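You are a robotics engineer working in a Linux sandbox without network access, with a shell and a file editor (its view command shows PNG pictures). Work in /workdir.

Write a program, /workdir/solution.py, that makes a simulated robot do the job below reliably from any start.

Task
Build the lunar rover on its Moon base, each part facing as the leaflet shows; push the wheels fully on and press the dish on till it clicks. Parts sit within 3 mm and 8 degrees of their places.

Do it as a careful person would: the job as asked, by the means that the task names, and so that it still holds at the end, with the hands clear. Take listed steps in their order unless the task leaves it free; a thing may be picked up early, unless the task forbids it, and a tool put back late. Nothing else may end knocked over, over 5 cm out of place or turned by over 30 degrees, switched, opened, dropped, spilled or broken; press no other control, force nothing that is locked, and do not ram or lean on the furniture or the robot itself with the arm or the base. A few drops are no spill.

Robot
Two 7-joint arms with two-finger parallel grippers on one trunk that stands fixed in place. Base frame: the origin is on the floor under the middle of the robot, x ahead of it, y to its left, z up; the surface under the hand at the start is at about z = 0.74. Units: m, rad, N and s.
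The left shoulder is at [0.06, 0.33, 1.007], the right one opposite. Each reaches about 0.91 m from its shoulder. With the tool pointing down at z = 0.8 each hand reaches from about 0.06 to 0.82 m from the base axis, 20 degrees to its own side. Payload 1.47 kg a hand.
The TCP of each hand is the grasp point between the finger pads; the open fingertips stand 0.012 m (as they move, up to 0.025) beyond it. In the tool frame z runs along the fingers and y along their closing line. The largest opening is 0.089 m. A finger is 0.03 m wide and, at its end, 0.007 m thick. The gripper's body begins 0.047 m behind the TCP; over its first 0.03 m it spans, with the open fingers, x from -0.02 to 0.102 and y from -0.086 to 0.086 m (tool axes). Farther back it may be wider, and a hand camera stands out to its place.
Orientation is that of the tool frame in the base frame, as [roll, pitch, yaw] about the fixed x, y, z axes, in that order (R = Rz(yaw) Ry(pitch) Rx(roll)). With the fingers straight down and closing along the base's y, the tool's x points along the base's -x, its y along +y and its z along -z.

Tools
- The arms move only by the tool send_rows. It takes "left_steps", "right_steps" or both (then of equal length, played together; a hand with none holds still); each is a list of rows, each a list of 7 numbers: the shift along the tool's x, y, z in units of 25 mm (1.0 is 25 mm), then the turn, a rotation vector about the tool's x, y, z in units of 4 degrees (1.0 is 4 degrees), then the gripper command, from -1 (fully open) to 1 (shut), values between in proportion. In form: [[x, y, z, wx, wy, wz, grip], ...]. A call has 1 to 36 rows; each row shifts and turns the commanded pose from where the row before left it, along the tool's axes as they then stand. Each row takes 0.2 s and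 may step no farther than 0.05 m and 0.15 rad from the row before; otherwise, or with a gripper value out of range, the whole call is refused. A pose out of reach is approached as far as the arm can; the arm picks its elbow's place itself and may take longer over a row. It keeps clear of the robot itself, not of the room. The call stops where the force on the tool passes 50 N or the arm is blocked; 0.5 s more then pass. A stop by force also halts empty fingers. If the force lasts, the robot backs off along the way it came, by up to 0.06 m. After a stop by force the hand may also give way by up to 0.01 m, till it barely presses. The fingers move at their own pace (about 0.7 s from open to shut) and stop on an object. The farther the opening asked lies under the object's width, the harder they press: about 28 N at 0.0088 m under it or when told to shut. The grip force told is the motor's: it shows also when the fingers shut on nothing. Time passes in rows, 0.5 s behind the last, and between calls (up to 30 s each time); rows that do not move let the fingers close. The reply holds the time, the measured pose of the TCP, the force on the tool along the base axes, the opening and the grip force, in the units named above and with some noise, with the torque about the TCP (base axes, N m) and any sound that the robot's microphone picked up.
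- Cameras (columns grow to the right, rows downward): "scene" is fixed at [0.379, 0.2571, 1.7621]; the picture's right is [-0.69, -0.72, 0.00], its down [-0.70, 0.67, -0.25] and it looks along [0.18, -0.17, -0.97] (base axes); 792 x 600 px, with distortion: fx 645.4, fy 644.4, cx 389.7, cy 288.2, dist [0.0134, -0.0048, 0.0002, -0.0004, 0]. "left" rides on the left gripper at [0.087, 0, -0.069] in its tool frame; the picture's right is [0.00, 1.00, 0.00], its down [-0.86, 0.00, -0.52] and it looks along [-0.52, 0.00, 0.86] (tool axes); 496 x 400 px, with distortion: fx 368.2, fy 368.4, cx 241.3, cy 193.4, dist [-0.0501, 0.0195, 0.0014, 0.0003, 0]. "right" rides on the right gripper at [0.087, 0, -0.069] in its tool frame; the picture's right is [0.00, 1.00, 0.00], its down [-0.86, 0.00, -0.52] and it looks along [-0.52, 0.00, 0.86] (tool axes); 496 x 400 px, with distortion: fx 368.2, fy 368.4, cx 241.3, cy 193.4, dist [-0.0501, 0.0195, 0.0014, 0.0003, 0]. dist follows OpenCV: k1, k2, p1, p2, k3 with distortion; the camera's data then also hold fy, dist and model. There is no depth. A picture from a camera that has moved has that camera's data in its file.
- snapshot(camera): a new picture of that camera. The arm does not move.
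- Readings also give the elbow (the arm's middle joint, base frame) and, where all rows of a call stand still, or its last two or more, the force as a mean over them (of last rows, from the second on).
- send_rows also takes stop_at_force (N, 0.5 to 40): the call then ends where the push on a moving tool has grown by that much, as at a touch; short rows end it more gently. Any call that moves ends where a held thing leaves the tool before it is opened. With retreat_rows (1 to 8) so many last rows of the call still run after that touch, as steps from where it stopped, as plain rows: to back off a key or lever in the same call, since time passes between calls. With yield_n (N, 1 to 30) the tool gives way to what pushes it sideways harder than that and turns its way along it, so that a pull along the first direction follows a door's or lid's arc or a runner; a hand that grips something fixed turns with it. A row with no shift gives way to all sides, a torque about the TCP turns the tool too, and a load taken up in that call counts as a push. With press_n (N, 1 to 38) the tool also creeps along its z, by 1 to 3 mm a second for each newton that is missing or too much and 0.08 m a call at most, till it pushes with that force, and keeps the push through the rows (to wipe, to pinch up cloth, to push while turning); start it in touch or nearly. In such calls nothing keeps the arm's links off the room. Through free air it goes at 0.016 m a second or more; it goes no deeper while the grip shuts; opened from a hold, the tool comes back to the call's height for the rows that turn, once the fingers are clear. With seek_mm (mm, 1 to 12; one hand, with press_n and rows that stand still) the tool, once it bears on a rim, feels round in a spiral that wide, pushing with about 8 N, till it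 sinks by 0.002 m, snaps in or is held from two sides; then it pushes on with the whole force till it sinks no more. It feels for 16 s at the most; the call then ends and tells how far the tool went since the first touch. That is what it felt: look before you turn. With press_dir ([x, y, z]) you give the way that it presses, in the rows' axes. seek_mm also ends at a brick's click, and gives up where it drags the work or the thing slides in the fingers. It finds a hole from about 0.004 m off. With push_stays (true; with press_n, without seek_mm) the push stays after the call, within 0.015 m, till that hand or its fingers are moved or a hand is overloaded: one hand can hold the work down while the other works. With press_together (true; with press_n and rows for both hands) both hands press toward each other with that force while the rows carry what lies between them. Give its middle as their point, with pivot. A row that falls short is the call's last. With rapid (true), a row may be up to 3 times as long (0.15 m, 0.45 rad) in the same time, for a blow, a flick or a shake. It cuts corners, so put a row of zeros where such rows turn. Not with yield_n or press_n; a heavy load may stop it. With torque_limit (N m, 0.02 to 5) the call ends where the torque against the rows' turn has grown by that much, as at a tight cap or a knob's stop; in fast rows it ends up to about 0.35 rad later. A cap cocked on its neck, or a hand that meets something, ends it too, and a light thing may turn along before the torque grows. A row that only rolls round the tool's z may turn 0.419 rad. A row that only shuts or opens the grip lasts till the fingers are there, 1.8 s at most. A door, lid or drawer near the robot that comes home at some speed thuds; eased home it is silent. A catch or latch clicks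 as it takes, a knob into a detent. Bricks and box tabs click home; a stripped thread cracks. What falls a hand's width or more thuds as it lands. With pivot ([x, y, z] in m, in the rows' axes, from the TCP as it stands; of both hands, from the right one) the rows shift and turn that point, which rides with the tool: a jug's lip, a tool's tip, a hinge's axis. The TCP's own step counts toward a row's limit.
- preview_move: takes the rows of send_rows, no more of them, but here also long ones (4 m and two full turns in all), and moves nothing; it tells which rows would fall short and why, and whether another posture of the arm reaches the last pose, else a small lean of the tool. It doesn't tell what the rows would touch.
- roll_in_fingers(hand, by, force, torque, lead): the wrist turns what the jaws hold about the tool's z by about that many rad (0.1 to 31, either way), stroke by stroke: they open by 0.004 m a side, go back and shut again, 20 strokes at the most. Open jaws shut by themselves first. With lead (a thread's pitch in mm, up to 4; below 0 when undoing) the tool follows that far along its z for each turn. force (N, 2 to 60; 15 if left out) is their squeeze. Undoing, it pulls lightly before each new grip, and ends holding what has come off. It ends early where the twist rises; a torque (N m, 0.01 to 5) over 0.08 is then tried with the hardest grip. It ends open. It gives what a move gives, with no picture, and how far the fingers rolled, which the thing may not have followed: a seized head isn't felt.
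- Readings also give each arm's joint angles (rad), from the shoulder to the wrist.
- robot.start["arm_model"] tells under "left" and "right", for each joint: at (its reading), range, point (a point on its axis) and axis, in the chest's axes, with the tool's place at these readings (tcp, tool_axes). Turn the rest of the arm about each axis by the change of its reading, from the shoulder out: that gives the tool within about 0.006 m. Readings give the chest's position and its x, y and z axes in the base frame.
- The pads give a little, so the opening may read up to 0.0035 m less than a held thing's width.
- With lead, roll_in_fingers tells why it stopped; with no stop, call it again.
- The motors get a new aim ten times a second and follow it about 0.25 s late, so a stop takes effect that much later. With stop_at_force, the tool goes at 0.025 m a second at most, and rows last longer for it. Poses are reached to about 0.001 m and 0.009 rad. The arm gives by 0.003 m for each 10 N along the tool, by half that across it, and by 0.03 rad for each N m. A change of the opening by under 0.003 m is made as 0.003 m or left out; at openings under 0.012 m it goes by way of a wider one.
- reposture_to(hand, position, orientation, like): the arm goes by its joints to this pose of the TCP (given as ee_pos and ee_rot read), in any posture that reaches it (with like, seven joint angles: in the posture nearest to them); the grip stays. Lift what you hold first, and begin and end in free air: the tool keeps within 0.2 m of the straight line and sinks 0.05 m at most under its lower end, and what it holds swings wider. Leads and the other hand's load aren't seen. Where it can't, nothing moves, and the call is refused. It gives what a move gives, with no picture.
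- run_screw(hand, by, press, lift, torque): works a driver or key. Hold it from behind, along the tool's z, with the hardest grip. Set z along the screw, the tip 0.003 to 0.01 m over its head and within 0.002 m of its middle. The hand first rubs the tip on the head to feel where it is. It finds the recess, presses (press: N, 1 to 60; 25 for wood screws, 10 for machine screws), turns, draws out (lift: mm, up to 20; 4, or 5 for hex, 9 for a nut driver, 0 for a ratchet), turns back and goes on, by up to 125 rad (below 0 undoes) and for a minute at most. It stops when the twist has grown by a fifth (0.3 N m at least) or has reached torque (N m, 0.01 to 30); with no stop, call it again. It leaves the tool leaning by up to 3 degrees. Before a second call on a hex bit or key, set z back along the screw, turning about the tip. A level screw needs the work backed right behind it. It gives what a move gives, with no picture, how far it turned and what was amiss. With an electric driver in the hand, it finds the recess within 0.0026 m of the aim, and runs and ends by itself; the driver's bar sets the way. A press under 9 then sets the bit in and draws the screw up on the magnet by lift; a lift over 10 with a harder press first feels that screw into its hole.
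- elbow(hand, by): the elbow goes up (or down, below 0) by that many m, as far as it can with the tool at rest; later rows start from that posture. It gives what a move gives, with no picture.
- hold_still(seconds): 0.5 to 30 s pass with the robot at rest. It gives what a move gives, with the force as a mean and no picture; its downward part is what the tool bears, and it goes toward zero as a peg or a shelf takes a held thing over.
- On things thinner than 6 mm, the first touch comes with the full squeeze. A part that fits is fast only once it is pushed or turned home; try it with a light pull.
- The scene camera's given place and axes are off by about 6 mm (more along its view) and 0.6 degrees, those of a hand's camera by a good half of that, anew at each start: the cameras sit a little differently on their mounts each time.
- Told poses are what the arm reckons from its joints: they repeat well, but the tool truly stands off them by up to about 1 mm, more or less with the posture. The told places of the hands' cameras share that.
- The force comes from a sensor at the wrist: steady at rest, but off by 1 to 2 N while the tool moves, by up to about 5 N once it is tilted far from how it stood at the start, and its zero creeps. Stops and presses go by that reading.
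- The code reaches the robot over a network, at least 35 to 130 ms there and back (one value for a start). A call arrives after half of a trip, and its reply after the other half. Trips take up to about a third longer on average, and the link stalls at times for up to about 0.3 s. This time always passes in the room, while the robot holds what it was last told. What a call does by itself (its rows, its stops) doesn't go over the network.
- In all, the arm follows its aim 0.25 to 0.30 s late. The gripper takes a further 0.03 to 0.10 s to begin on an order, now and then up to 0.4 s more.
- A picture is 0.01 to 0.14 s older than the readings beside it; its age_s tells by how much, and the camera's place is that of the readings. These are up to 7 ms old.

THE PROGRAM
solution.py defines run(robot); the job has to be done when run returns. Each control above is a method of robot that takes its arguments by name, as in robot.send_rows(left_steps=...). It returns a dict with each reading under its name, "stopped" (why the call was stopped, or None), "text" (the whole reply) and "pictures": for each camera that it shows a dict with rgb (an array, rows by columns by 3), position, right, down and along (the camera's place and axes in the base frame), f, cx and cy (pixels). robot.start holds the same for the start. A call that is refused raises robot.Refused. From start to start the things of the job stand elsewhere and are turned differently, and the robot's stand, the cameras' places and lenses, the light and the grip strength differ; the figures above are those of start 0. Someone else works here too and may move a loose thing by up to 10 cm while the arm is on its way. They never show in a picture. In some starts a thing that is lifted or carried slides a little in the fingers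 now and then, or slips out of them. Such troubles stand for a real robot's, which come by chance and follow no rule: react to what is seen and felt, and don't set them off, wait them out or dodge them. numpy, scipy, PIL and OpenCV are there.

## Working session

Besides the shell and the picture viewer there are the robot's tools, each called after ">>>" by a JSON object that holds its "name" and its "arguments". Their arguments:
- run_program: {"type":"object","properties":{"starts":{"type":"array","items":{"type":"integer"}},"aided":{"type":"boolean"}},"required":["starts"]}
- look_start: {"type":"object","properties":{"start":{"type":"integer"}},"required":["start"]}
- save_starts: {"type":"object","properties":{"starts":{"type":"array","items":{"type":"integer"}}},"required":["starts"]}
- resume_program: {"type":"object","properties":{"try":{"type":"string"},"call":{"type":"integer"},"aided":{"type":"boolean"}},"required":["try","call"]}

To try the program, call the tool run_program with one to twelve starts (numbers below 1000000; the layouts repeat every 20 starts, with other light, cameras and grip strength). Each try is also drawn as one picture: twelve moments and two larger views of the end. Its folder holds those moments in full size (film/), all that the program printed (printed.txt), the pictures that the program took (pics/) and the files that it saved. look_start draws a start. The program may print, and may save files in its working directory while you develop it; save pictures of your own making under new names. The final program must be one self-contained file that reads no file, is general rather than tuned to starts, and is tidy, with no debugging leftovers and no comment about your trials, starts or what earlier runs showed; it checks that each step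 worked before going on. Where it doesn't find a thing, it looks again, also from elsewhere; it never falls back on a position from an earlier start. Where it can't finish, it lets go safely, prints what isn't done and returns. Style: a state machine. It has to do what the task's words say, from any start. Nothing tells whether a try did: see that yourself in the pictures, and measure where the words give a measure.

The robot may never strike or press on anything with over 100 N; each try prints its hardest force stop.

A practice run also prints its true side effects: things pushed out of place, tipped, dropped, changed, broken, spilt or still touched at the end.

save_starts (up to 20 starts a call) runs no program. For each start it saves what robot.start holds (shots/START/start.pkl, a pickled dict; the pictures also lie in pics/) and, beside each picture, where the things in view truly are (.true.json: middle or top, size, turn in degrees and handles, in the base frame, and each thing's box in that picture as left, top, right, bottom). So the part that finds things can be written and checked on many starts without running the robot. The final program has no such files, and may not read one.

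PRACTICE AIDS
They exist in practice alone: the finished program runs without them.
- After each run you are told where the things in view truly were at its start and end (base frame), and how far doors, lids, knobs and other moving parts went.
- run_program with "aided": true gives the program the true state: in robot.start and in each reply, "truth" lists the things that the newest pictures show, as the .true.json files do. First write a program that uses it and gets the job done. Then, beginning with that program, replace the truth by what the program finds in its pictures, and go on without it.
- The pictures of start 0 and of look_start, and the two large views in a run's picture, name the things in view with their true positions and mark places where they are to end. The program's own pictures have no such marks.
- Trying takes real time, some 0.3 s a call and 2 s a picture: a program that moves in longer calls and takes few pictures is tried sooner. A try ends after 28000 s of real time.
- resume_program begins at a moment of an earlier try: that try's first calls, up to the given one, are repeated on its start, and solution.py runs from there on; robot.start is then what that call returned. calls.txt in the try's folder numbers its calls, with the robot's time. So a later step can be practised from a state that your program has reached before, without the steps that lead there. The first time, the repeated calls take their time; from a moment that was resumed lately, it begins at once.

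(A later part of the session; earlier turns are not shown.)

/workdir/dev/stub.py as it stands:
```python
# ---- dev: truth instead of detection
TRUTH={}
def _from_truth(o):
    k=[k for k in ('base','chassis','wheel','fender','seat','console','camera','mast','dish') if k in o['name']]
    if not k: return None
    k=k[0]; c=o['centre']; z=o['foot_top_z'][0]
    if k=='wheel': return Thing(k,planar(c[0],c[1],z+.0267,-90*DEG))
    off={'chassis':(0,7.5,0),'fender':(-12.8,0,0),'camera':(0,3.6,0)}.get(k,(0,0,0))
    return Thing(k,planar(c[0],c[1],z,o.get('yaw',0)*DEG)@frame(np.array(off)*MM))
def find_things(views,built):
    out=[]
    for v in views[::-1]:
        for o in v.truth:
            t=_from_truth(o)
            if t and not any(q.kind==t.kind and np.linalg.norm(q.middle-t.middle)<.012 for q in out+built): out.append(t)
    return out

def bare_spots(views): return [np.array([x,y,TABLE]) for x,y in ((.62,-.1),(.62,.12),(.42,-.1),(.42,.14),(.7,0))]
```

View /workdir/pics/m.png

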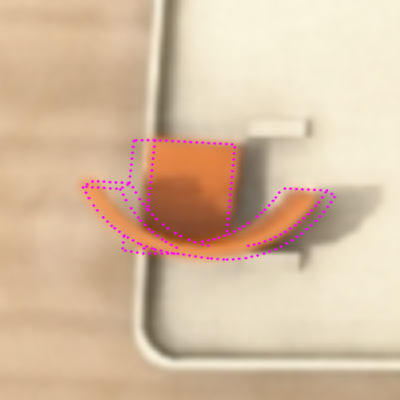

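```bash
cd /workdir/dev; ls; wc -l p*.py; cat build.sh
```

```text
ba.py
build.sh
c12.pkl
e1.py
e2.py
e3.py
e4.py
e5.py
ed.py
fit12.pkl
fit12.py
fit5.py
fitall.pkl
fitall.py
fitfing.py
lib.py
mont.py
offfit.py
ortho.py
p1_geom.py
p2_models.py
p3_view.py
p4_fit.py
p5_find.py
p6_arm.py
p7_plan.py
p8_build.py
pmodels.py
show.py
show12.py
stats.py
stub.py
t_c.py
t_cal.py
t_cover.py
t_feas.py
t_find.py
t_fing.py
t_held.py
t_i.py
t_j.py
t_plan.py
t_plan2.py
t_plan3.py
t_press.py
t_seed.py
t_st.py
t_w.py
t_x.py
tail.py
x1.py
x2.py
x3.py
x4.py
x5.py
x6.py
xhead.py
xlib.py
   208 p1_geom.py
   218 p2_models.py
   167 p3_view.py
   118 p4_fit.py
   243 p5_find.py
   215 p6_arm.py
   236 p7_plan.py
   547 p8_build.py
   103 pmodels.py
  2055 total
#!/bin/bash
# build.sh            -> final solution.py ; build.sh tail.py stub.py x.py -> dev build
cd /workdir/dev
python3 - "$@" <<'P'
import glob,sys
parts=sorted(glob.glob('p[0-9]_*.py'))+sys.argv[1:]
open('../solution.py','w').write('\n\n\n'.join(open(p).read().strip('\n') for p in parts)+'\n')
P
python3 -m py_compile ../solution.py && wc -l ../solution.py
```

```bash
cd /workdir/dev; cat p1_geom.py p2_models.py
```

```text
from collections import Counter
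from copy import copy
from dataclasses import dataclass
from functools import cached_property, lru_cache
from itertools import product

import cv2
import numpy as np
from numpy.linalg import inv as inverse
from scipy.spatial import ConvexHull
from scipy.spatial.transform import Rotation

MM = 1e-3
DEG = np.pi / 180
EX, EY, EZ = np.eye(3)


# ---------------------------------------------------------------- poses

def frame(position=(0, 0, 0), rotation=None):
    """4 x 4 pose from a position and a rotation matrix."""
    pose = np.eye(4)
    pose[:3, 3] = position
    if rotation is not None:
        pose[:3, :3] = rotation
    return pose


def rot(vectors):
    vectors = np.array(vectors, float)
    return Rotation.from_rotvec(vectors.reshape(-1, 3)).as_matrix().reshape(vectors.shape + (3,))


def rotvec(matrix):
    return Rotation.from_matrix(matrix[:3, :3]).as_rotvec()


def planar(x, y, z, yaw=0.0):
    return frame((x, y, z), rot(EZ * yaw))


def shifted(pose, shift):
    return frame(pose[:3, 3] + shift, pose[:3, :3])


def apply(pose, points):
    return np.asarray(points) @ pose[:3, :3].T + pose[:3, 3]


def nudge(twist):
    """Pose from a shift and a rotation vector."""
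    return frame(twist[:3], rot(twist[3:]))


def twist_of(pose):
    return np.r_[pose[:3, 3], rotvec(pose)]


def gap_between(pose, other):
    """How far apart two poses are: in m and in rad."""
    twist = twist_of(inverse(pose) @ other)
    return np.linalg.norm(twist[:3]), np.linalg.norm(twist[3:])


def yaw_of(pose):
    return float(np.arctan2(pose[1, 0], pose[0, 0]))


def wrap(angle, period=2 * np.pi):
    return (angle + period / 2) % period - period / 2


def unit(vectors):
    return vectors / np.maximum(np.linalg.norm(vectors, axis=-1, keepdims=True), 1e-12)


# ---------------------------------------------------------------- shapes

WHITE, GREY, BLACK, ORANGE, BLUE, GOLD = range(6)


class Shape:
    """A part's surface, given in mm and kept in m: triangles that hide things, edges that show."""

    def __init__(self):
        self.tris = np.zeros((0, 3, 3))
        self.tri_paint = np.zeros(0, int)
        self.ends = np.zeros((0, 2, 3))
        self.normals = np.zeros((0, 2, 3))
        self.crease = np.zeros(0)
        self.outline = np.zeros(0)
        self.decals = []

    def _edges(self, start, end, normal_a, normal_b, crease, outline):
        count = len(start)
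        self.ends = np.r_[self.ends, np.stack([start, end], 1)]
        self.normals = np.r_[self.normals, np.stack([normal_a, normal_b], 1)]
        self.crease = np.r_[self.crease, np.broadcast_to(crease, count)]
        self.outline = np.r_[self.outline, np.broadcast_to(outline, count)]

    def loft(self, rings, paint, crease=0.5, outline=1.0):
        """A solid through rings of equally many points; crease and outline weigh its edges."""
        a = np.array(rings, float) * MM
        b = np.roll(a, -1, 1)
        centres = np.broadcast_to(a.mean(1, keepdims=True), a.shape)
        tris = np.concatenate([np.stack(corners, -2).reshape(-1, 3, 3) for corners in (
            (a[:-1], b[:-1], b[1:]), (a[:-1], b[1:], a[1:]),
            (centres[0], b[0], a[0]), (centres[-1], a[-1], b[-1]))])
        if np.linalg.det(tris).sum() < 0:
            return self.loft(np.array(rings)[:, ::-1], paint, crease, outline)
        side = unit(np.cross(b[1:] - a[:-1], a[1:] - b[:-1]))
        first = unit(np.cross(b[0] - centres[0], a[0] - centres[0]))
        last = unit(np.cross(a[-1] - centres[-1], b[-1] - centres[-1]))
        faces = np.concatenate([first[None], side, last[None]])
        for edge in ((a, b, faces[:-1], faces[1:]), (a[:-1], a[1:], side, np.roll(side, 1, 1))):
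            start, end, one, other = (item.reshape(-1, 3) for item in edge)
            sharp = np.sum(one * other, 1) < np.cos(35 * DEG)
            self._edges(start, end, one, other, crease * sharp, outline)
        self.tris = np.r_[self.tris, tris]
        self.tri_paint = np.r_[self.tri_paint, np.full(len(tris), paint)]
        return self

    def box(self, x, y, z, paint, **weights):
        corners = [(x[0], y[0]), (x[1], y[0]), (x[1], y[1]), (x[0], y[1])]
        return self.loft([[(u, v, w) for u, v in corners] for w in z], paint, **weights)

    def lathe(self, profile, paint, centre=(0, 0, 0), axis=2, sides=20, **weights):
        """A turned solid; the profile lists (radius, place along the axis)."""
        return self.loft([circle(r, h, axis, sides) + centre for r, h in profile], paint, **weights)

    def mark(self, points, normal, weight=1.0, closed=False):
        """A painted line on a face with that normal."""
        points = np.array(points, float) * MM
        start, end = (points, np.roll(points, -1, 0)) if closed else (points[:-1], points[1:])
        normal = np.broadcast_to(normal, start.shape)
        self._edges(start, end, normal, normal, weight, 0.0)
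        return self

    def decal(self, middle, halves, paint):
        """Another paint on the faces within a box."""
        self.decals.append((np.array(middle) * MM, np.array(halves) * MM, paint))
        return self

    def add(self, other, pose):
        """Takes in another shape that stands at this pose."""
        self.tris = np.r_[self.tris, apply(pose, other.tris)]
        self.ends = np.r_[self.ends, apply(pose, other.ends)]
        self.normals = np.r_[self.normals, other.normals @ pose[:3, :3].T]
        for name in ("tri_paint", "crease", "outline"):
            setattr(self, name, np.r_[getattr(self, name), getattr(other, name)])
        return self

    def scatter(self, count):
        """Points spread evenly over the surface, and the triangle of each."""
        sides = self.tris[:, 1:] - self.tris[:, :1]
        area = np.cumsum(np.linalg.norm(np.cross(sides[:, 0], sides[:, 1]), axis=1))
        index = np.searchsorted(area, (np.arange(count) + 0.5) / count * area[-1])
        shares = np.arange(count)[:, None] * (0.7548777, 0.5698403) % 1
        shares = np.where(shares.sum(1, keepdims=True) > 1, 1 - shares, shares)
        return self.tris[index, 0] + np.einsum("nk,nki->ni", shares, sides[index]), index

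    @cached_property
    def cloud(self):
        """Points on the faces and edges, about 3 mm apart."""
        along = np.linspace(self.ends[:, 0], self.ends[:, 1], 60).reshape(-1, 3)
        points = np.r_[along, self.scatter(12000)[0]]
        return points[np.unique(np.round(points / (3 * MM)), axis=0, return_index=True)[1]]

    @cached_property
    def specks(self):
        """A few points on the faces, with their normals and paints."""
        points, index = self.scatter(500)
        sides, paints = self.tris[index, 1:] - self.tris[index, :1], self.tri_paint[index]
        for middle, halves, paint in self.decals:
            paints[np.all(np.abs(points - middle) < halves, 1)] = paint
        return points, unit(np.cross(sides[:, 0], sides[:, 1])), paints

    @cached_property
    def middle(self):
        return (self.cloud.min(0) + self.cloud.max(0)) / 2


def circle(radius, height, axis=2, sides=20):
    angle = (np.arange(sides) + 0.5) * 2 * np.pi / sides
    radius = radius * (1 + (np.pi / sides) ** 2 / 3)
    ring = np.c_[radius * np.cos(angle), radius * np.sin(angle), np.full(sides, height)]
    return np.roll(ring, (axis + 1) % 3, axis=1)


def span(middle, size):
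    return middle - size / 2, middle + size / 2


def hidden(points, tris, margin=0.4 * MM):
    """Which points lie behind the triangles; all in camera axes."""
    if not len(points) or not len(tris):
        return np.zeros(len(points), bool)
    flat = tris[..., :2] / np.maximum(tris[..., 2:], 1e-3)
    seen = points[:, :2] / points[:, 2:]
    near = np.all((flat.max(1) >= seen.min(0)) & (flat.min(1) <= seen.max(0)), 1)
    tris = tris[near & (tris[..., 2].min(1) > 0.01)]
    tris = tris[np.linalg.det(tris) < -1e-13]
    if not len(tris):
        return np.zeros(len(points), bool)
    dual = inverse(tris).astype(np.float32)
    points = (points - margin * unit(points)).astype(np.float32)
    a, b, c = (points @ dual[:, :, k].T for k in range(3))
    return np.any((a >= 0) & (b >= 0) & (c >= 0) & (a + b + c > 1), 1)
# ---------------------------------------------------------------- the kit
# Every part has its origin under the middle of its socket; +y is the rover's rear.

def trapezoid(front_half, rear_half, front, rear, z):
    return [(-front_half, front, z), (front_half, front, z), (rear_half, rear, z), (-rear_half, rear, z)]


def base_shape():
    shape = Shape().box((-84.9, 84.9), (-124.5, 124.5), (0, 15), GREY, crease=1.0)
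    shape.loft([trapezoid(16.8, 27.1, -45.8, 40.1, 15), trapezoid(16.8, 27.1, -45.8, 40.1, 31.3),
                trapezoid(13.8, 23.1, -42.4, 36.6, 31.3), trapezoid(12.4, 21.7, -41, 35.2, 29.9),
                trapezoid(12.4, 21.7, -41, 35.2, 15)], BLACK)
    for x, y, radius in ((-66.9, 97.4, 9.7), (-18.6, 86.1, 6.6), (-18.2, 61.8, 7.5), (-34.4, 44.4, 8.6),
                         (47.2, 75.2, 9.5), (-53.2, 7.3, 6), (37.7, -52.7, 4.6), (-60.6, -90, 5.7),
                         (16.8, -106.4, 9.4)):
        shape.mark(circle(radius, 15, 2, 12) + (x, y, 0), EZ, 0.5, closed=True)
    return shape


def chassis_shape():
    shape = Shape().box((-42.4, 42.4), (-114.9, 99.9), (26.4, 33.7), GREY)
    shape.loft([trapezoid(11.5, 20.5, -40, 34, z) for z in (0, 26.4)], BLACK, crease=0, outline=0.1)
    stud, faint = (33.7, 44), {"crease": 0.4, "outline": 0.4}
    for side in (-1, 1):
        for y in (-68, 68):
            shape.lathe([(3, side * 46.2), (3, side * 65.6), (2, side * 66.6)], GREY, (0, y, 30), 0, 12, crease=0)
            shape.lathe([(3.9, side * 42.4), (3.9, side * 46.2)], BLACK, (0, y, 30), 0, 12)
            shape.box(span(side * 33, 6.8), span(y, 12.8), stud, GREY, **faint)
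        shape.box(span(side * 21, 15.8), span(22, 9.8), stud, GREY, **faint)
    shape.box(span(0, 13.8), span(-20, 6.8), stud, GREY, **faint)
    shape.box(span(24, 7.9), span(-103, 7.9), stud, GREY, **faint)
    shape.lathe([(4.4, stud[0]), (4.4, stud[1])], GREY, (-24, -103, 0), 2, 12, **faint)
    shape.box(span(0, 29.2), (-79.7, -44.6), (33.7, 51.7), GOLD)
    shape.box(span(0, 29.7), (60.3, 93.7), (33.7, 51.6), GREY, **faint)
    for y in (66.1, 69.1, 85.1, 88.1):
        shape.mark([(-15, y, 51.9), (15, y, 51.9)], EZ)
    return shape


def wheel_shape():
    shape = Shape().lathe([(18.4, -5), (18.4, -8.6), (24.5, -8.6), (26.8, -6.6), (26.8, 6.6), (24.5, 8.6),
                           (18.4, 8.6), (18.4, 5)], BLACK, axis=0, sides=36, crease=0)
    shape.lathe([(7, -8.1), (7, 8.1)], GREY, axis=0, sides=16, crease=0.2, outline=0.2)
    for side in (-1, 1):
        shape.mark(circle(18.4, side * 8.6, 0, 24), side * EX, closed=True)
        shape.mark(circle(3.1, side * 8.1, 0, 12), side * EX, closed=True)
    return shape


def fender_shape():
    shape = Shape().box(span(0, 14.7), span(0, 21.8), (0, 28.3), ORANGE)
    section = ((7.2, 29.7), (33, 29.7), (33, 32.5), (7.2, 32.5))
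    return shape.loft([[(x, r * np.sin(a), r * np.cos(a) - 4.2) for x, r in section]
                       for a in np.linspace(-59.4, 59.4, 17) * DEG], ORANGE, crease=0.2)


def seat_shape():
    shape = Shape().box(span(0, 30), span(0, 26), (0, 12), GREY, crease=0.3, outline=0.4)
    shape.box(span(0, 33.5), (-16.5, 16.8), (12, 16.3), BLUE, crease=0.3)
    shape.box(span(0, 33.3), (11.5, 16.9), (16.3, 45), BLUE, crease=0.3)
    for y in (-9.75, -7.45, 1.25, 3.55):
        shape.mark([(-16.7, y, 16.5), (16.7, y, 16.5)], EZ)
    for z in (25.15, 27.45, 35.05, 37.35):
        shape.mark([(-16.7, 11.2, z), (16.7, 11.2, z)], -EY, 0.5)
        shape.mark([(-16.7, 17.2, z), (16.7, 17.2, z)], EY, 0.5)
    return shape


def console_shape():
    shape = Shape().box(span(0, 23.7), span(0, 15.8), (0, 22.5), BLACK, crease=0.1)
    shape.box(span(0, 27.5), span(0, 15.6), (22.5, 41), BLACK, crease=0.2)
    shape.decal((0, 0, 41), (14, 8, 0.1), GREY)
    for x in (-7, 7):
        shape.mark(circle(4.8, 41, 2, 12) * (1, 0.83, 1) + (x, 2.4, 0), EZ, closed=True)
        shape.mark(circle(4.7, 7.8, 1, 12) + (x, 0, 34.2), EY, closed=True)
        shape.decal((x, 2.4, 41), (4.3, 3.6, 0.1), WHITE).decal((x, 7.8, 34.2), (4.3, 0.1, 4.3), WHITE)
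    for x in (-9.2, -3.1, 3.1, 9.2):
        shape.mark(circle(2.4, 41, 2, 4) * (1, 0.83, 1) + (x, -4.8, 0), EZ, 0.5, closed=True)
    return shape


def camera_shape():
    shape = Shape().box(span(0, 17.9), span(0, 17.9), (0, 11.6), GREY)
    shape.box(span(0, 8.5), span(0, 8), (11.6, 22.4), GREY, crease=0.2, outline=0.5)
    shape.box(span(0, 15.4), (-9.7, 13.7), (22.4, 37.4), GOLD)
    return shape.lathe([(5.6, -9.7), (5.6, -20.7)], BLACK, (0, 0, 29.9), 1, 16, crease=0.2)


def mast_shape():
    shape = Shape().lathe([(9.5, 0), (9.5, 12), (5.9, 12), (5.9, 55), (8, 55), (8, 58), (4, 58), (4, 65.2)], WHITE)
    for z in (34.3, 38):
        ring = circle(6.1, z, 2, 16)
        shape.mark(ring, unit((ring + np.roll(ring, -1, 0)) * (1, 1, 0)), 1.5, closed=True)
    return shape


def dish_shape():
    shape = Shape().lathe([(8.9, 0), (8.9, 11)], GREY)
    shape.lathe([(8.9, 11), (17.4, 12), (27, 18.1), (27, 20.8), (17.4, 14.5), (6, 11.9)], GOLD, sides=36, crease=0.3)
    return shape.lathe([(6, 11.9), (6, 32.6)], GREY)


SHAPES = {"base": base_shape(), "chassis": chassis_shape(), "wheel": wheel_shape(), "fender": fender_shape(),
          "seat": seat_shape(), "console": console_shape(), "camera": camera_shape(), "mast": mast_shape(),
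          "dish": dish_shape()}
TABLE = 0.740
FLOORS = (TABLE, TABLE + 4 * MM)  # the table's top and the trays' floor


@lru_cache(None)
def symmetries(kind):
    """The turns that leave a part looking as before."""
    angles = np.arange(0, 360, 15) * DEG
    if kind == "wheel":
        return np.array([frame(rotation=rot(EZ * flip) @ rot(EX * a)) for flip in (0, np.pi) for a in angles])
    if kind in ("mast", "dish"):
        return np.array([frame(rotation=rot(EZ * a)) for a in angles])
    return np.eye(4)[None]


@lru_cache(None)
def rests(kind):
    """The ways that a part can lie on a level top, upright first: poses that put its weight over the origin."""
    tris = SHAPES[kind].tris
    volumes = np.linalg.det(tris)
    weight = 1.15 * volumes @ tris.sum(1) / (4 * volumes.sum())  # the socket at the origin is hollow
    planes = ConvexHull(tris.reshape(-1, 3)).equations
    downs, heights = planes[:, :3], -planes[:, :3] @ weight - planes[:, 3]
    stable = ((weight + heights[:, None] * downs) @ downs.T + planes[:, 3]).max(1) < 0.02 * MM
    found = []
    for k in sorted(np.flatnonzero(stable), key=lambda k: downs[k, 2]):
        if all((symmetries(kind)[:, :3, :3] @ downs[k] @ pose[2, :3]).min() > -np.cos(12 * DEG) for pose in found):
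            axes = Rotation.align_vectors([-EZ, EX], [downs[k], EX + 0.01 * EY], [1e6, 1])[0].as_matrix()
            found.append(frame(EZ * heights[k] - axes @ weight, axes))
    return found[:1] if kind in ("base", "chassis") else found


@dataclass(eq=False)
class Thing:
    kind: str
    pose: np.ndarray
    shape: Shape = None

    def __post_init__(self):
        self.shape = self.shape or SHAPES[self.kind]

    @property
    def cloud(self):
        return apply(self.pose, self.shape.cloud)

    @property
    def middle(self):
        return apply(self.pose, self.shape.middle)


@dataclass(eq=False)
class Place:
    """Where a part belongs on its host, the way that it goes on there, and how far."""
    kind: str
    host: str
    pose: np.ndarray
    way: np.ndarray
    depth: float
    part: Thing = None
    done: bool = False


SAG = {"fender": frame((0.3 * MM, 0, 0.55 * MM), rot(EY * 4.5 * DEG))}  # a fender's weight leans it on its stud


def leaflet():
    """The places in the leaflet's order."""
    def stud(kind, x, y, yaw=0.0):
        return Place(kind, "chassis", planar(x * MM, y * MM, 33.7 * MM, yaw), -EZ, 10.4 * MM)

    corners = [(side, y) for side in (-1, 1) for y in (-68, 68)]
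    return [Place("chassis", "base", frame(EZ * 15.5 * MM), -EZ, 16 * MM),
            *(Place("wheel", "chassis", frame(np.array([54.5 * side, y, 30]) * MM), -side * EX, 20.4 * MM)
              for side, y in corners),
            *(stud("fender", 33 * side, y, np.pi * (side < 0)) for side, y in corners),
            stud("seat", -21, 22), stud("seat", 21, 22), stud("console", 0, -20),
            stud("camera", 24, -103), stud("mast", -24, -103),
            Place("dish", "mast", frame(EZ * 58 * MM), -EZ, 7.2 * MM)]


# ---------------------------------------------------------------- the hand

OPEN, EMPTY = 0.0887, 0.002
DOWN = np.diag([-1.0, 1.0, -1.0])
CAMERA_PITCH = 31.1 * DEG
MOUNT = frame((0.087, 0, -0.069), rot(-EY * CAMERA_PITCH) @ rot(EZ * np.pi / 2))


def finger_reach(opening):
    """How far the fingertips stand beyond the TCP."""
    return np.sqrt(0.055 ** 2 - ((opening - 0.0183) / 2) ** 2) - 0.031


@lru_cache(16)
def fingers_shape(opening):
    """Both fingers in the tool's axes, a little larger than they are."""
    tip, inner = finger_reach(opening) / MM, opening / 2 / MM
    shape = Shape()
    for side in (-1, 1):
        shape.box((-16.5, 16.5), (side * (inner - 0.4), side * (inner + 8.5)), (tip - 42, tip + 1), BLACK)
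        shape.box((-11, 11), (side * (inner + 1), side * (inner + 18)), (tip - 75, tip - 9), BLACK)
    return shape


def finger_marks(opening):
    """The fingers' edges that the hand's camera sees against the room."""
    tip, inner = finger_reach(opening) / MM - 0.35, opening / 2 / MM
    shape = Shape()
    for side in (-1, 1):
        pad, joint, back = (side * (inner + y) for y in (0.1, 2, 7.66))
        shape.mark([(-14.3, pad, tip - 27), (-14.3, pad, tip + 0.1), (14.3, pad, tip + 0.1)], -side * EY)
        shape.mark([(15.4, joint, tip - 0.1), (15.4, back, tip - 0.1), (15.4, back, tip - 11)], EX)
    return shape
```

```bash
cd /workdir/dev; cat p3_view.py p4_fit.py
```

```text
# ---------------------------------------------------------------- pictures

class View:
    """A hand camera's picture, with its lens and the pose of the tool that carried it."""

    def __init__(self, picture, position, opening, eye):
        self.rgb = blur(picture["rgb"], 0.6)
        self.size = np.array(self.rgb.shape[1::-1])
        self.focal = np.array([picture["f"], picture.get("fy", picture["f"])], float)
        self.centre = np.array([picture["cx"], picture["cy"]], float)
        self.dist = np.array(picture.get("dist", np.zeros(5)), float)
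        axes = Rotation.from_matrix(np.array([picture["right"], picture["down"], picture["along"]], float).T)
        self.tool = frame(position, axes.as_matrix() @ MOUNT[:3, :3].T)
        self.opening, self.eye = opening, eye

    @property
    def pose(self):
        return self.tool @ MOUNT @ self.eye

    def blockers(self, things=()):
        """The triangles of the fingers and of these things, in the camera's axes."""
        to_camera = inverse(self.pose)
        return np.concatenate([apply(to_camera @ self.tool, fingers_shape(self.opening).tris)]
                              + [apply(to_camera @ thing.pose, thing.shape.tris) for thing in things])

    def pixels(self, points):
        """Pixels of points given in the camera's axes."""
        depth = np.maximum(points[..., 2], 1e-3)
        x, y = np.clip(points[..., 0] / depth, -1.2, 1.2), np.clip(points[..., 1] / depth, -1.2, 1.2)
        k1, k2, p1, p2, k3 = self.dist
        rr = x * x + y * y
        gain = 1 + rr * (k1 + rr * (k2 + rr * k3))
        return np.stack([x * gain + 2 * p1 * x * y + p2 * (rr + 2 * x * x),
                         y * gain + p1 * (rr + 2 * y * y) + 2 * p2 * x * y], -1) * self.focal + self.centre

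    def project(self, points):
        return self.pixels(apply(inverse(self.pose), points))

    def inside(self, pixels, border=3):
        return np.all((pixels >= border) & (pixels <= self.size - 1 - border), -1)

    def on_plane(self, pixels, height):
        """Where the rays of these pixels meet a level plane."""
        matrix = np.array([[self.focal[0], 0, self.centre[0]], [0, self.focal[1], self.centre[1]], [0, 0, 1]])
        flat = cv2.undistortPoints(np.array(pixels, float).reshape(-1, 1, 2), matrix, self.dist).reshape(-1, 2)
        pose = self.pose
        rays = np.c_[flat, np.ones(len(flat))] @ pose[:3, :3].T
        return pose[:3, 3] + rays * (height - pose[2, 3]) / np.minimum(rays[:, 2:], -0.05)

    @cached_property
    def edges(self):
        """For eight directions, how clearly each pixel lies on or next to an edge across that direction."""
        gx, gy = (cv2.Sobel(self.rgb, -1, k, 1 - k, scale=1 / 8) for k in (1, 0))
        xx, xy, yy = (np.sum(a * b, 2) for a, b in ((gx, gx), (gx, gy), (gy, gy)))
        energy, heading = xx + yy, np.arctan2(2 * xy, xx - yy)
        clear = energy / (energy + (0.06 * (self.rgb.mean(2) + 40)) ** 2)
        maps = [clear * np.maximum(np.cos(heading - k * np.pi / 4), 0) ** 2 for k in range(8)]
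        return np.array([blur(item, 0.8) for item in maps])

    @cached_property
    def tint(self):
        """Red and blue against green, as logarithms."""
        return np.log((self.rgb[..., ::2] + 8) / (self.rgb[..., 1:2] + 8))

    @cached_property
    def paints(self):
        """For each paint, how much each pixel looks like it."""
        red, blue, light = self.tint[..., 0], self.tint[..., 1], self.rgb.max(2)
        colour = blur(np.hypot(red + 0.03, blue - 0.03), 1)
        size = int(0.05 * self.focal[0] / max(self.pose[2, 3] - TABLE - 0.03, 0.1)) | 1
        around = cv2.morphologyEx(blur(light, 2), cv2.MORPH_CLOSE, np.ones((size, size), np.uint8))
        dark, plain = ramp(light / (around + 1), 0.75, 0.5), ramp(colour, 0.34, 0.22)
        usual = cv2.medianBlur(np.clip(colour * 400, 0, 255).astype(np.uint8), size) / 400
        white = ramp(usual - colour, 0.01, 0.05) * plain * (1 - dark)
        orange = ramp(red + 0.12 * ramp(light, 240, 253), 0.32, 0.44)
        gold = ramp(blue, -0.48, -0.68) * ramp(red, 0.46, 0.36)
        return np.array([white, plain, dark * (1 - orange) * (1 - gold), orange, ramp(blue, 0.1, 0.22), gold],
                        np.float32)

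    @cached_property
    def wood(self):
        """From 1 where the table's top shows (the commonest warm colour) to -1 where it doesn't; 0 in glare."""
        warmth = blur(self.tint[..., 0] - self.tint[..., 1], 1)
        usual = np.median(np.r_[warmth[(warmth > 0.33) & (warmth < 0.75)], 0.45])
        wood = ramp(np.abs(warmth - usual), 0.18, 0.11)
        return (wood - (1 - wood) * ramp(self.rgb[..., 0], 252, 240)).astype(np.float32)

    @cached_property
    def free(self):
        """Which pixels the fingers leave free."""
        columns, rows = np.meshgrid(*(np.arange(2, size, 4) for size in self.size))
        rays = np.c_[(np.c_[columns.ravel(), rows.ravel()] - self.centre) / self.focal, np.ones(rows.size)]
        mask = ~hidden(rays, self.blockers()).reshape(rows.shape)
        return cv2.resize(cv2.erode(mask.astype(np.float32), np.ones((3, 3))), self.rgb.shape[1::-1])

    def shows(self, points):
        """How free the view of these points is."""
        pixels = self.project(points)
        return lookup(self.free, pixels) * self.inside(pixels)


def blur(image, sigma):
    return cv2.GaussianBlur(np.asarray(image, np.float32), (0, 0), sigma)


def ramp(values, nothing, full):
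    return np.clip((values - nothing) / (full - nothing), 0, 1)


def lookup(image, pixels):
    pixels = pixels.astype(np.float32)
    return cv2.remap(image, pixels[..., 0], pixels[..., 1], cv2.INTER_LINEAR, borderMode=cv2.BORDER_REPLICATE)


class Trace:
    """Points along the edges of a shape that a view should show."""

    def __init__(self, shape, local, view, blockers, spacing=3.0):
        eye = inverse(local)[:3, 3]
        facing = np.einsum("eki,ei->ek", shape.normals, unit(eye - shape.ends.mean(1)))
        rim = (facing[:, 0] > 0) != (facing[:, 1] > 0)
        weight = np.where(rim, shape.outline, shape.crease * (facing.min(1) > 0.12))
        edges = np.flatnonzero(weight > 0)
        ends = view.pixels(apply(local, shape.ends[edges]))
        reach = np.r_[0, np.cumsum(np.minimum(np.linalg.norm(ends[:, 1] - ends[:, 0], axis=1), 600))]
        marks = np.arange(spacing / 2, reach[-1], spacing)
        index = np.searchsorted(reach, marks) - 1
        edge, share = edges[index], (marks - reach[index]) / np.diff(reach)[index]
        way = shape.ends[edge, 1] - shape.ends[edge, 0]
        points = shape.ends[edge, 0] + way * share[:, None]
        seen = apply(local, points)
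        pixels = view.pixels(seen)
        keep = view.inside(pixels) & (seen[:, 2] > 0.03)
        keep[keep] = ~hidden(seen[keep], np.r_[apply(local, shape.tris), blockers])
        self.points, self.pixels, self.weight = points[keep], pixels[keep], weight[edge[keep]]
        ahead = view.pixels(apply(local, self.points + 0.1 * MM * unit(way[keep]))) - self.pixels
        self.normal = unit(ahead[:, ::-1] * (1, -1))

    def contrast(self, view, offsets):
        """The picture's step and brightness at each offset (pixels, half a pixel apart) across each point."""
        offsets = np.r_[offsets[0] - 1, offsets[0] - 0.5, offsets, offsets[-1] + 0.5, offsets[-1] + 1]
        across = self.pixels[:, None] + offsets[None, :, None] * self.normal[:, None]
        along = self.normal[:, None, ::-1] * (1, -1)
        colour = sum(lookup(view.rgb, across + k * along) for k in (-1.2, 0, 1.2)) / 3
        step = colour[:, 3:-1] - colour[:, 1:-3]
        return np.linalg.norm(step, axis=2), (colour[:, 4:] + colour[:, :-4]).mean(2) / 2


class Skin:
    """Points on the faces of a shape that a view should show, with their paints."""

    def __init__(self, shape, local, view, blockers):
        points, normals, paints = shape.specks
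        seen = apply(local, points)
        facing, pixels = -np.sum(normals @ local[:3, :3].T * unit(seen), 1), view.pixels(seen)
        keep = facing > 0.1
        keep[keep] = ~hidden(seen[keep], apply(local, shape.tris))
        whole = keep.sum()
        keep[keep] = view.inside(pixels[keep]) & ~hidden(seen[keep], blockers)
        self.points, self.pixels, self.paints = points[keep], pixels[keep], paints[keep]
        self.shown = keep.sum() / max(whole, 1)
        share = np.bincount(self.paints, facing[keep], 6)[self.paints]
        self.weight = facing[keep] / np.sqrt(share)
        self.weight /= self.weight.sum() + 1e-9

    def scores(self, view, reach):
        return shift_scores(view.paints, self.paints, self.pixels, self.weight, reach)
# ---------------------------------------------------------------- fitting shapes to pictures

def slopes(trace, local, view):
    """How far each point of a trace moves across its edge with each of the shape's six motions."""
    steps = view.pixels(apply(local, trace.points)[:, None] + 1e-5 * np.eye(3)) - trace.pixels[:, None]
    slope = np.einsum("nki,ni->nk", steps, trace.normal) / 1e-5 @ local[:3, :3]
    return np.c_[slope, np.cross(trace.points, slope)]


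def match(trace, view, sigma):
    """The offset of the picture's edge from each point of a trace, and how much to trust it."""
    limit = max(2.0, np.ceil(2.5 * sigma))
    offsets = np.arange(-limit, limit + 0.01, 0.5)
    step, level = trace.contrast(view, offsets)
    strength = (step / (level + 40))[:, 1:-1]
    clear = strength ** 2 / (strength ** 2 + 0.08 ** 2)
    clear *= (step[:, 1:-1] >= step[:, :-2]) & (step[:, 1:-1] > step[:, 2:])
    best = np.argmax(clear * np.sqrt(strength) * np.exp(-0.5 * (offsets[1:-1] / sigma) ** 2), 1)
    rows = np.arange(len(best))
    before, peak, after = (step[rows, best + k] for k in range(3))
    vertex = 0.25 * (before - after) / np.minimum(before - 2 * peak + after, -1e-6)
    offset = offsets[best + 1] + np.clip(vertex, -0.5, 0.5)
    return offset, clear[rows, best] * np.exp(-0.5 * (offset / sigma) ** 2)


def refine(shape, pose, views, slack, others=(), prior=None, sigmas=(3, 2, 1.5, 1, 0.8)):
    """Fits a shape's pose to the views' edges; slack is how far it may go (mm and degrees, own axes).

    Gives the pose and its support: the share of the shape's edges that the pictures bear out.
    """
    stiffness = np.diag(1 / (np.array(slack, float) * np.repeat((MM, DEG), 3)) ** 2)
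    blockers = [view.blockers(others) if others is not None else np.zeros((0, 3, 3)) for view in views]
    to_prior, support = inverse(pose if prior is None else prior), 0.0
    for sigma in sigmas:
        normal, pull = stiffness.copy(), -stiffness @ twist_of(to_prior @ pose)
        found = expected = 0.0
        for view, blocker in zip(views, blockers):
            local = inverse(view.pose) @ pose
            trace = Trace(shape, local, view, blocker)
            if len(trace.points) < 8:
                continue
            offset, trust = match(trace, view, sigma)
            slope = slopes(trace, local, view)
            weighted = slope.T * (trust * trace.weight) / max(sigma, 1.0) ** 2
            normal += weighted @ slope
            pull += weighted @ offset
            found += trust @ trace.weight
            expected += trace.weight.sum()
        pose = pose @ nudge(np.linalg.solve(normal, pull))
        support = found / (expected + 5)
    return pose, support


def shift_scores(maps, layers, pixels, weight, reach):
    """The weighted sum of maps[layer] over the pixels, for each shift of them all by up to reach."""
    steps = np.arange(-reach, reach + 1)
    x, y = (np.clip(np.rint(pixels[:, k, None]).astype(int) + steps, 0, maps.shape[2 - k] - 1) for k in (0, 1))
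    return np.tensordot(weight, maps[layers[:, None, None], y[:, :, None], x[:, None, :]], 1)


def edge_scores(trace, view, reach):
    layers = np.rint(np.arctan2(trace.normal[:, 1], trace.normal[:, 0]) * 8 / np.pi).astype(int) % 8
    return shift_scores(view.edges, layers, trace.pixels, trace.weight / (trace.weight.sum() + 5), reach)


def best_shift(scores):
    row, column = np.unravel_index(np.argmax(scores), scores.shape)
    return scores[row, column], np.array([column, row]) - len(scores) // 2


def slide(pose, point, view, shift, normal=EZ):
    """Moves a pose within a plane so that this point of it goes by that many pixels in the view."""
    basis = np.linalg.svd(normal[None])[2][1:]
    pixel = view.project(point)
    slope = (view.project(point + MM * basis) - pixel) / MM
    return shifted(pose, np.linalg.lstsq(slope.T, shift, rcond=None)[0] @ basis)


def locate(shape, pose, view, slack, others=(), reach=20, turns=(0,), axis=EZ, depths=(0,), tries=1):
    """Finds a shape near a pose, and gives its pose and support.

    Tries turns about the axis, shifts across it and depths (mm) along the line of sight; refines the best.
    """
    blockers, to_camera, trials = view.blockers(others), inverse(view.pose), []
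    sight = unit(apply(pose, shape.middle) - view.pose[:3, 3])
    for angle, depth in product(turns, depths):
        turned = frame(pose[:3, 3] + depth * MM * (sight - sight @ axis * axis), rot(axis * angle * DEG) @ pose[:3, :3])
        trace = Trace(shape, to_camera @ turned, view, blockers, 4)
        if len(trace.points) >= 8:
            score, shift = best_shift(edge_scores(trace, view, reach))
            trials.append((score, slide(turned, apply(turned, trace.points.mean(0)), view, shift, axis)))
    starts = [pose] + [start for _, start in sorted(trials, key=lambda trial: -trial[0])[:tries]]
    return max((refine(shape, start, [view], slack, others) for start in starts), key=lambda fit: fit[1])


def locate_in(axes, thing, view, slack, others=(), **search):
    """locate with the slack and the turns counted about other axes than the thing's own."""
    offset = inverse(axes) @ thing.pose
    axes, support = locate(Shape().add(thing.shape, offset), axes, view, slack, others, **search)
    return axes @ offset, support


def painted(shape, pose, view, others=()):
    """How well a shape's paints agree with the view, and how much of the shape shows."""
    skin = Skin(shape, inverse(view.pose) @ pose, view, view.blockers(others))
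    return skin.scores(view, 0).item(), skin.shown


def calibrate(views):
    """How the camera truly sits on its mount, from the open fingers in these views; None if they don't show."""
    view = copy(views[0])
    view.rgb, view.tool, view.eye = np.max([item.rgb for item in views], 0), inverse(MOUNT), np.eye(4)
    marks = Shape().add(finger_marks(np.mean([item.opening for item in views])), view.tool)
    slack, nominal = (3, 3, 3, 0.3, 0.3, 0.3), np.eye(4)
    starts = [frame((x * MM, y * MM, 0)) for x in (-4, 0, 4) for y in (-4, 0, 4)]
    pose, support = max((refine(marks, start, [view], slack, None, nominal, (9, 6, 4, 3, 2, 1.5, 1, 1))
                         for start in starts), key=lambda fit: fit[1])
    return inverse(pose) if support > 0.5 else None
```

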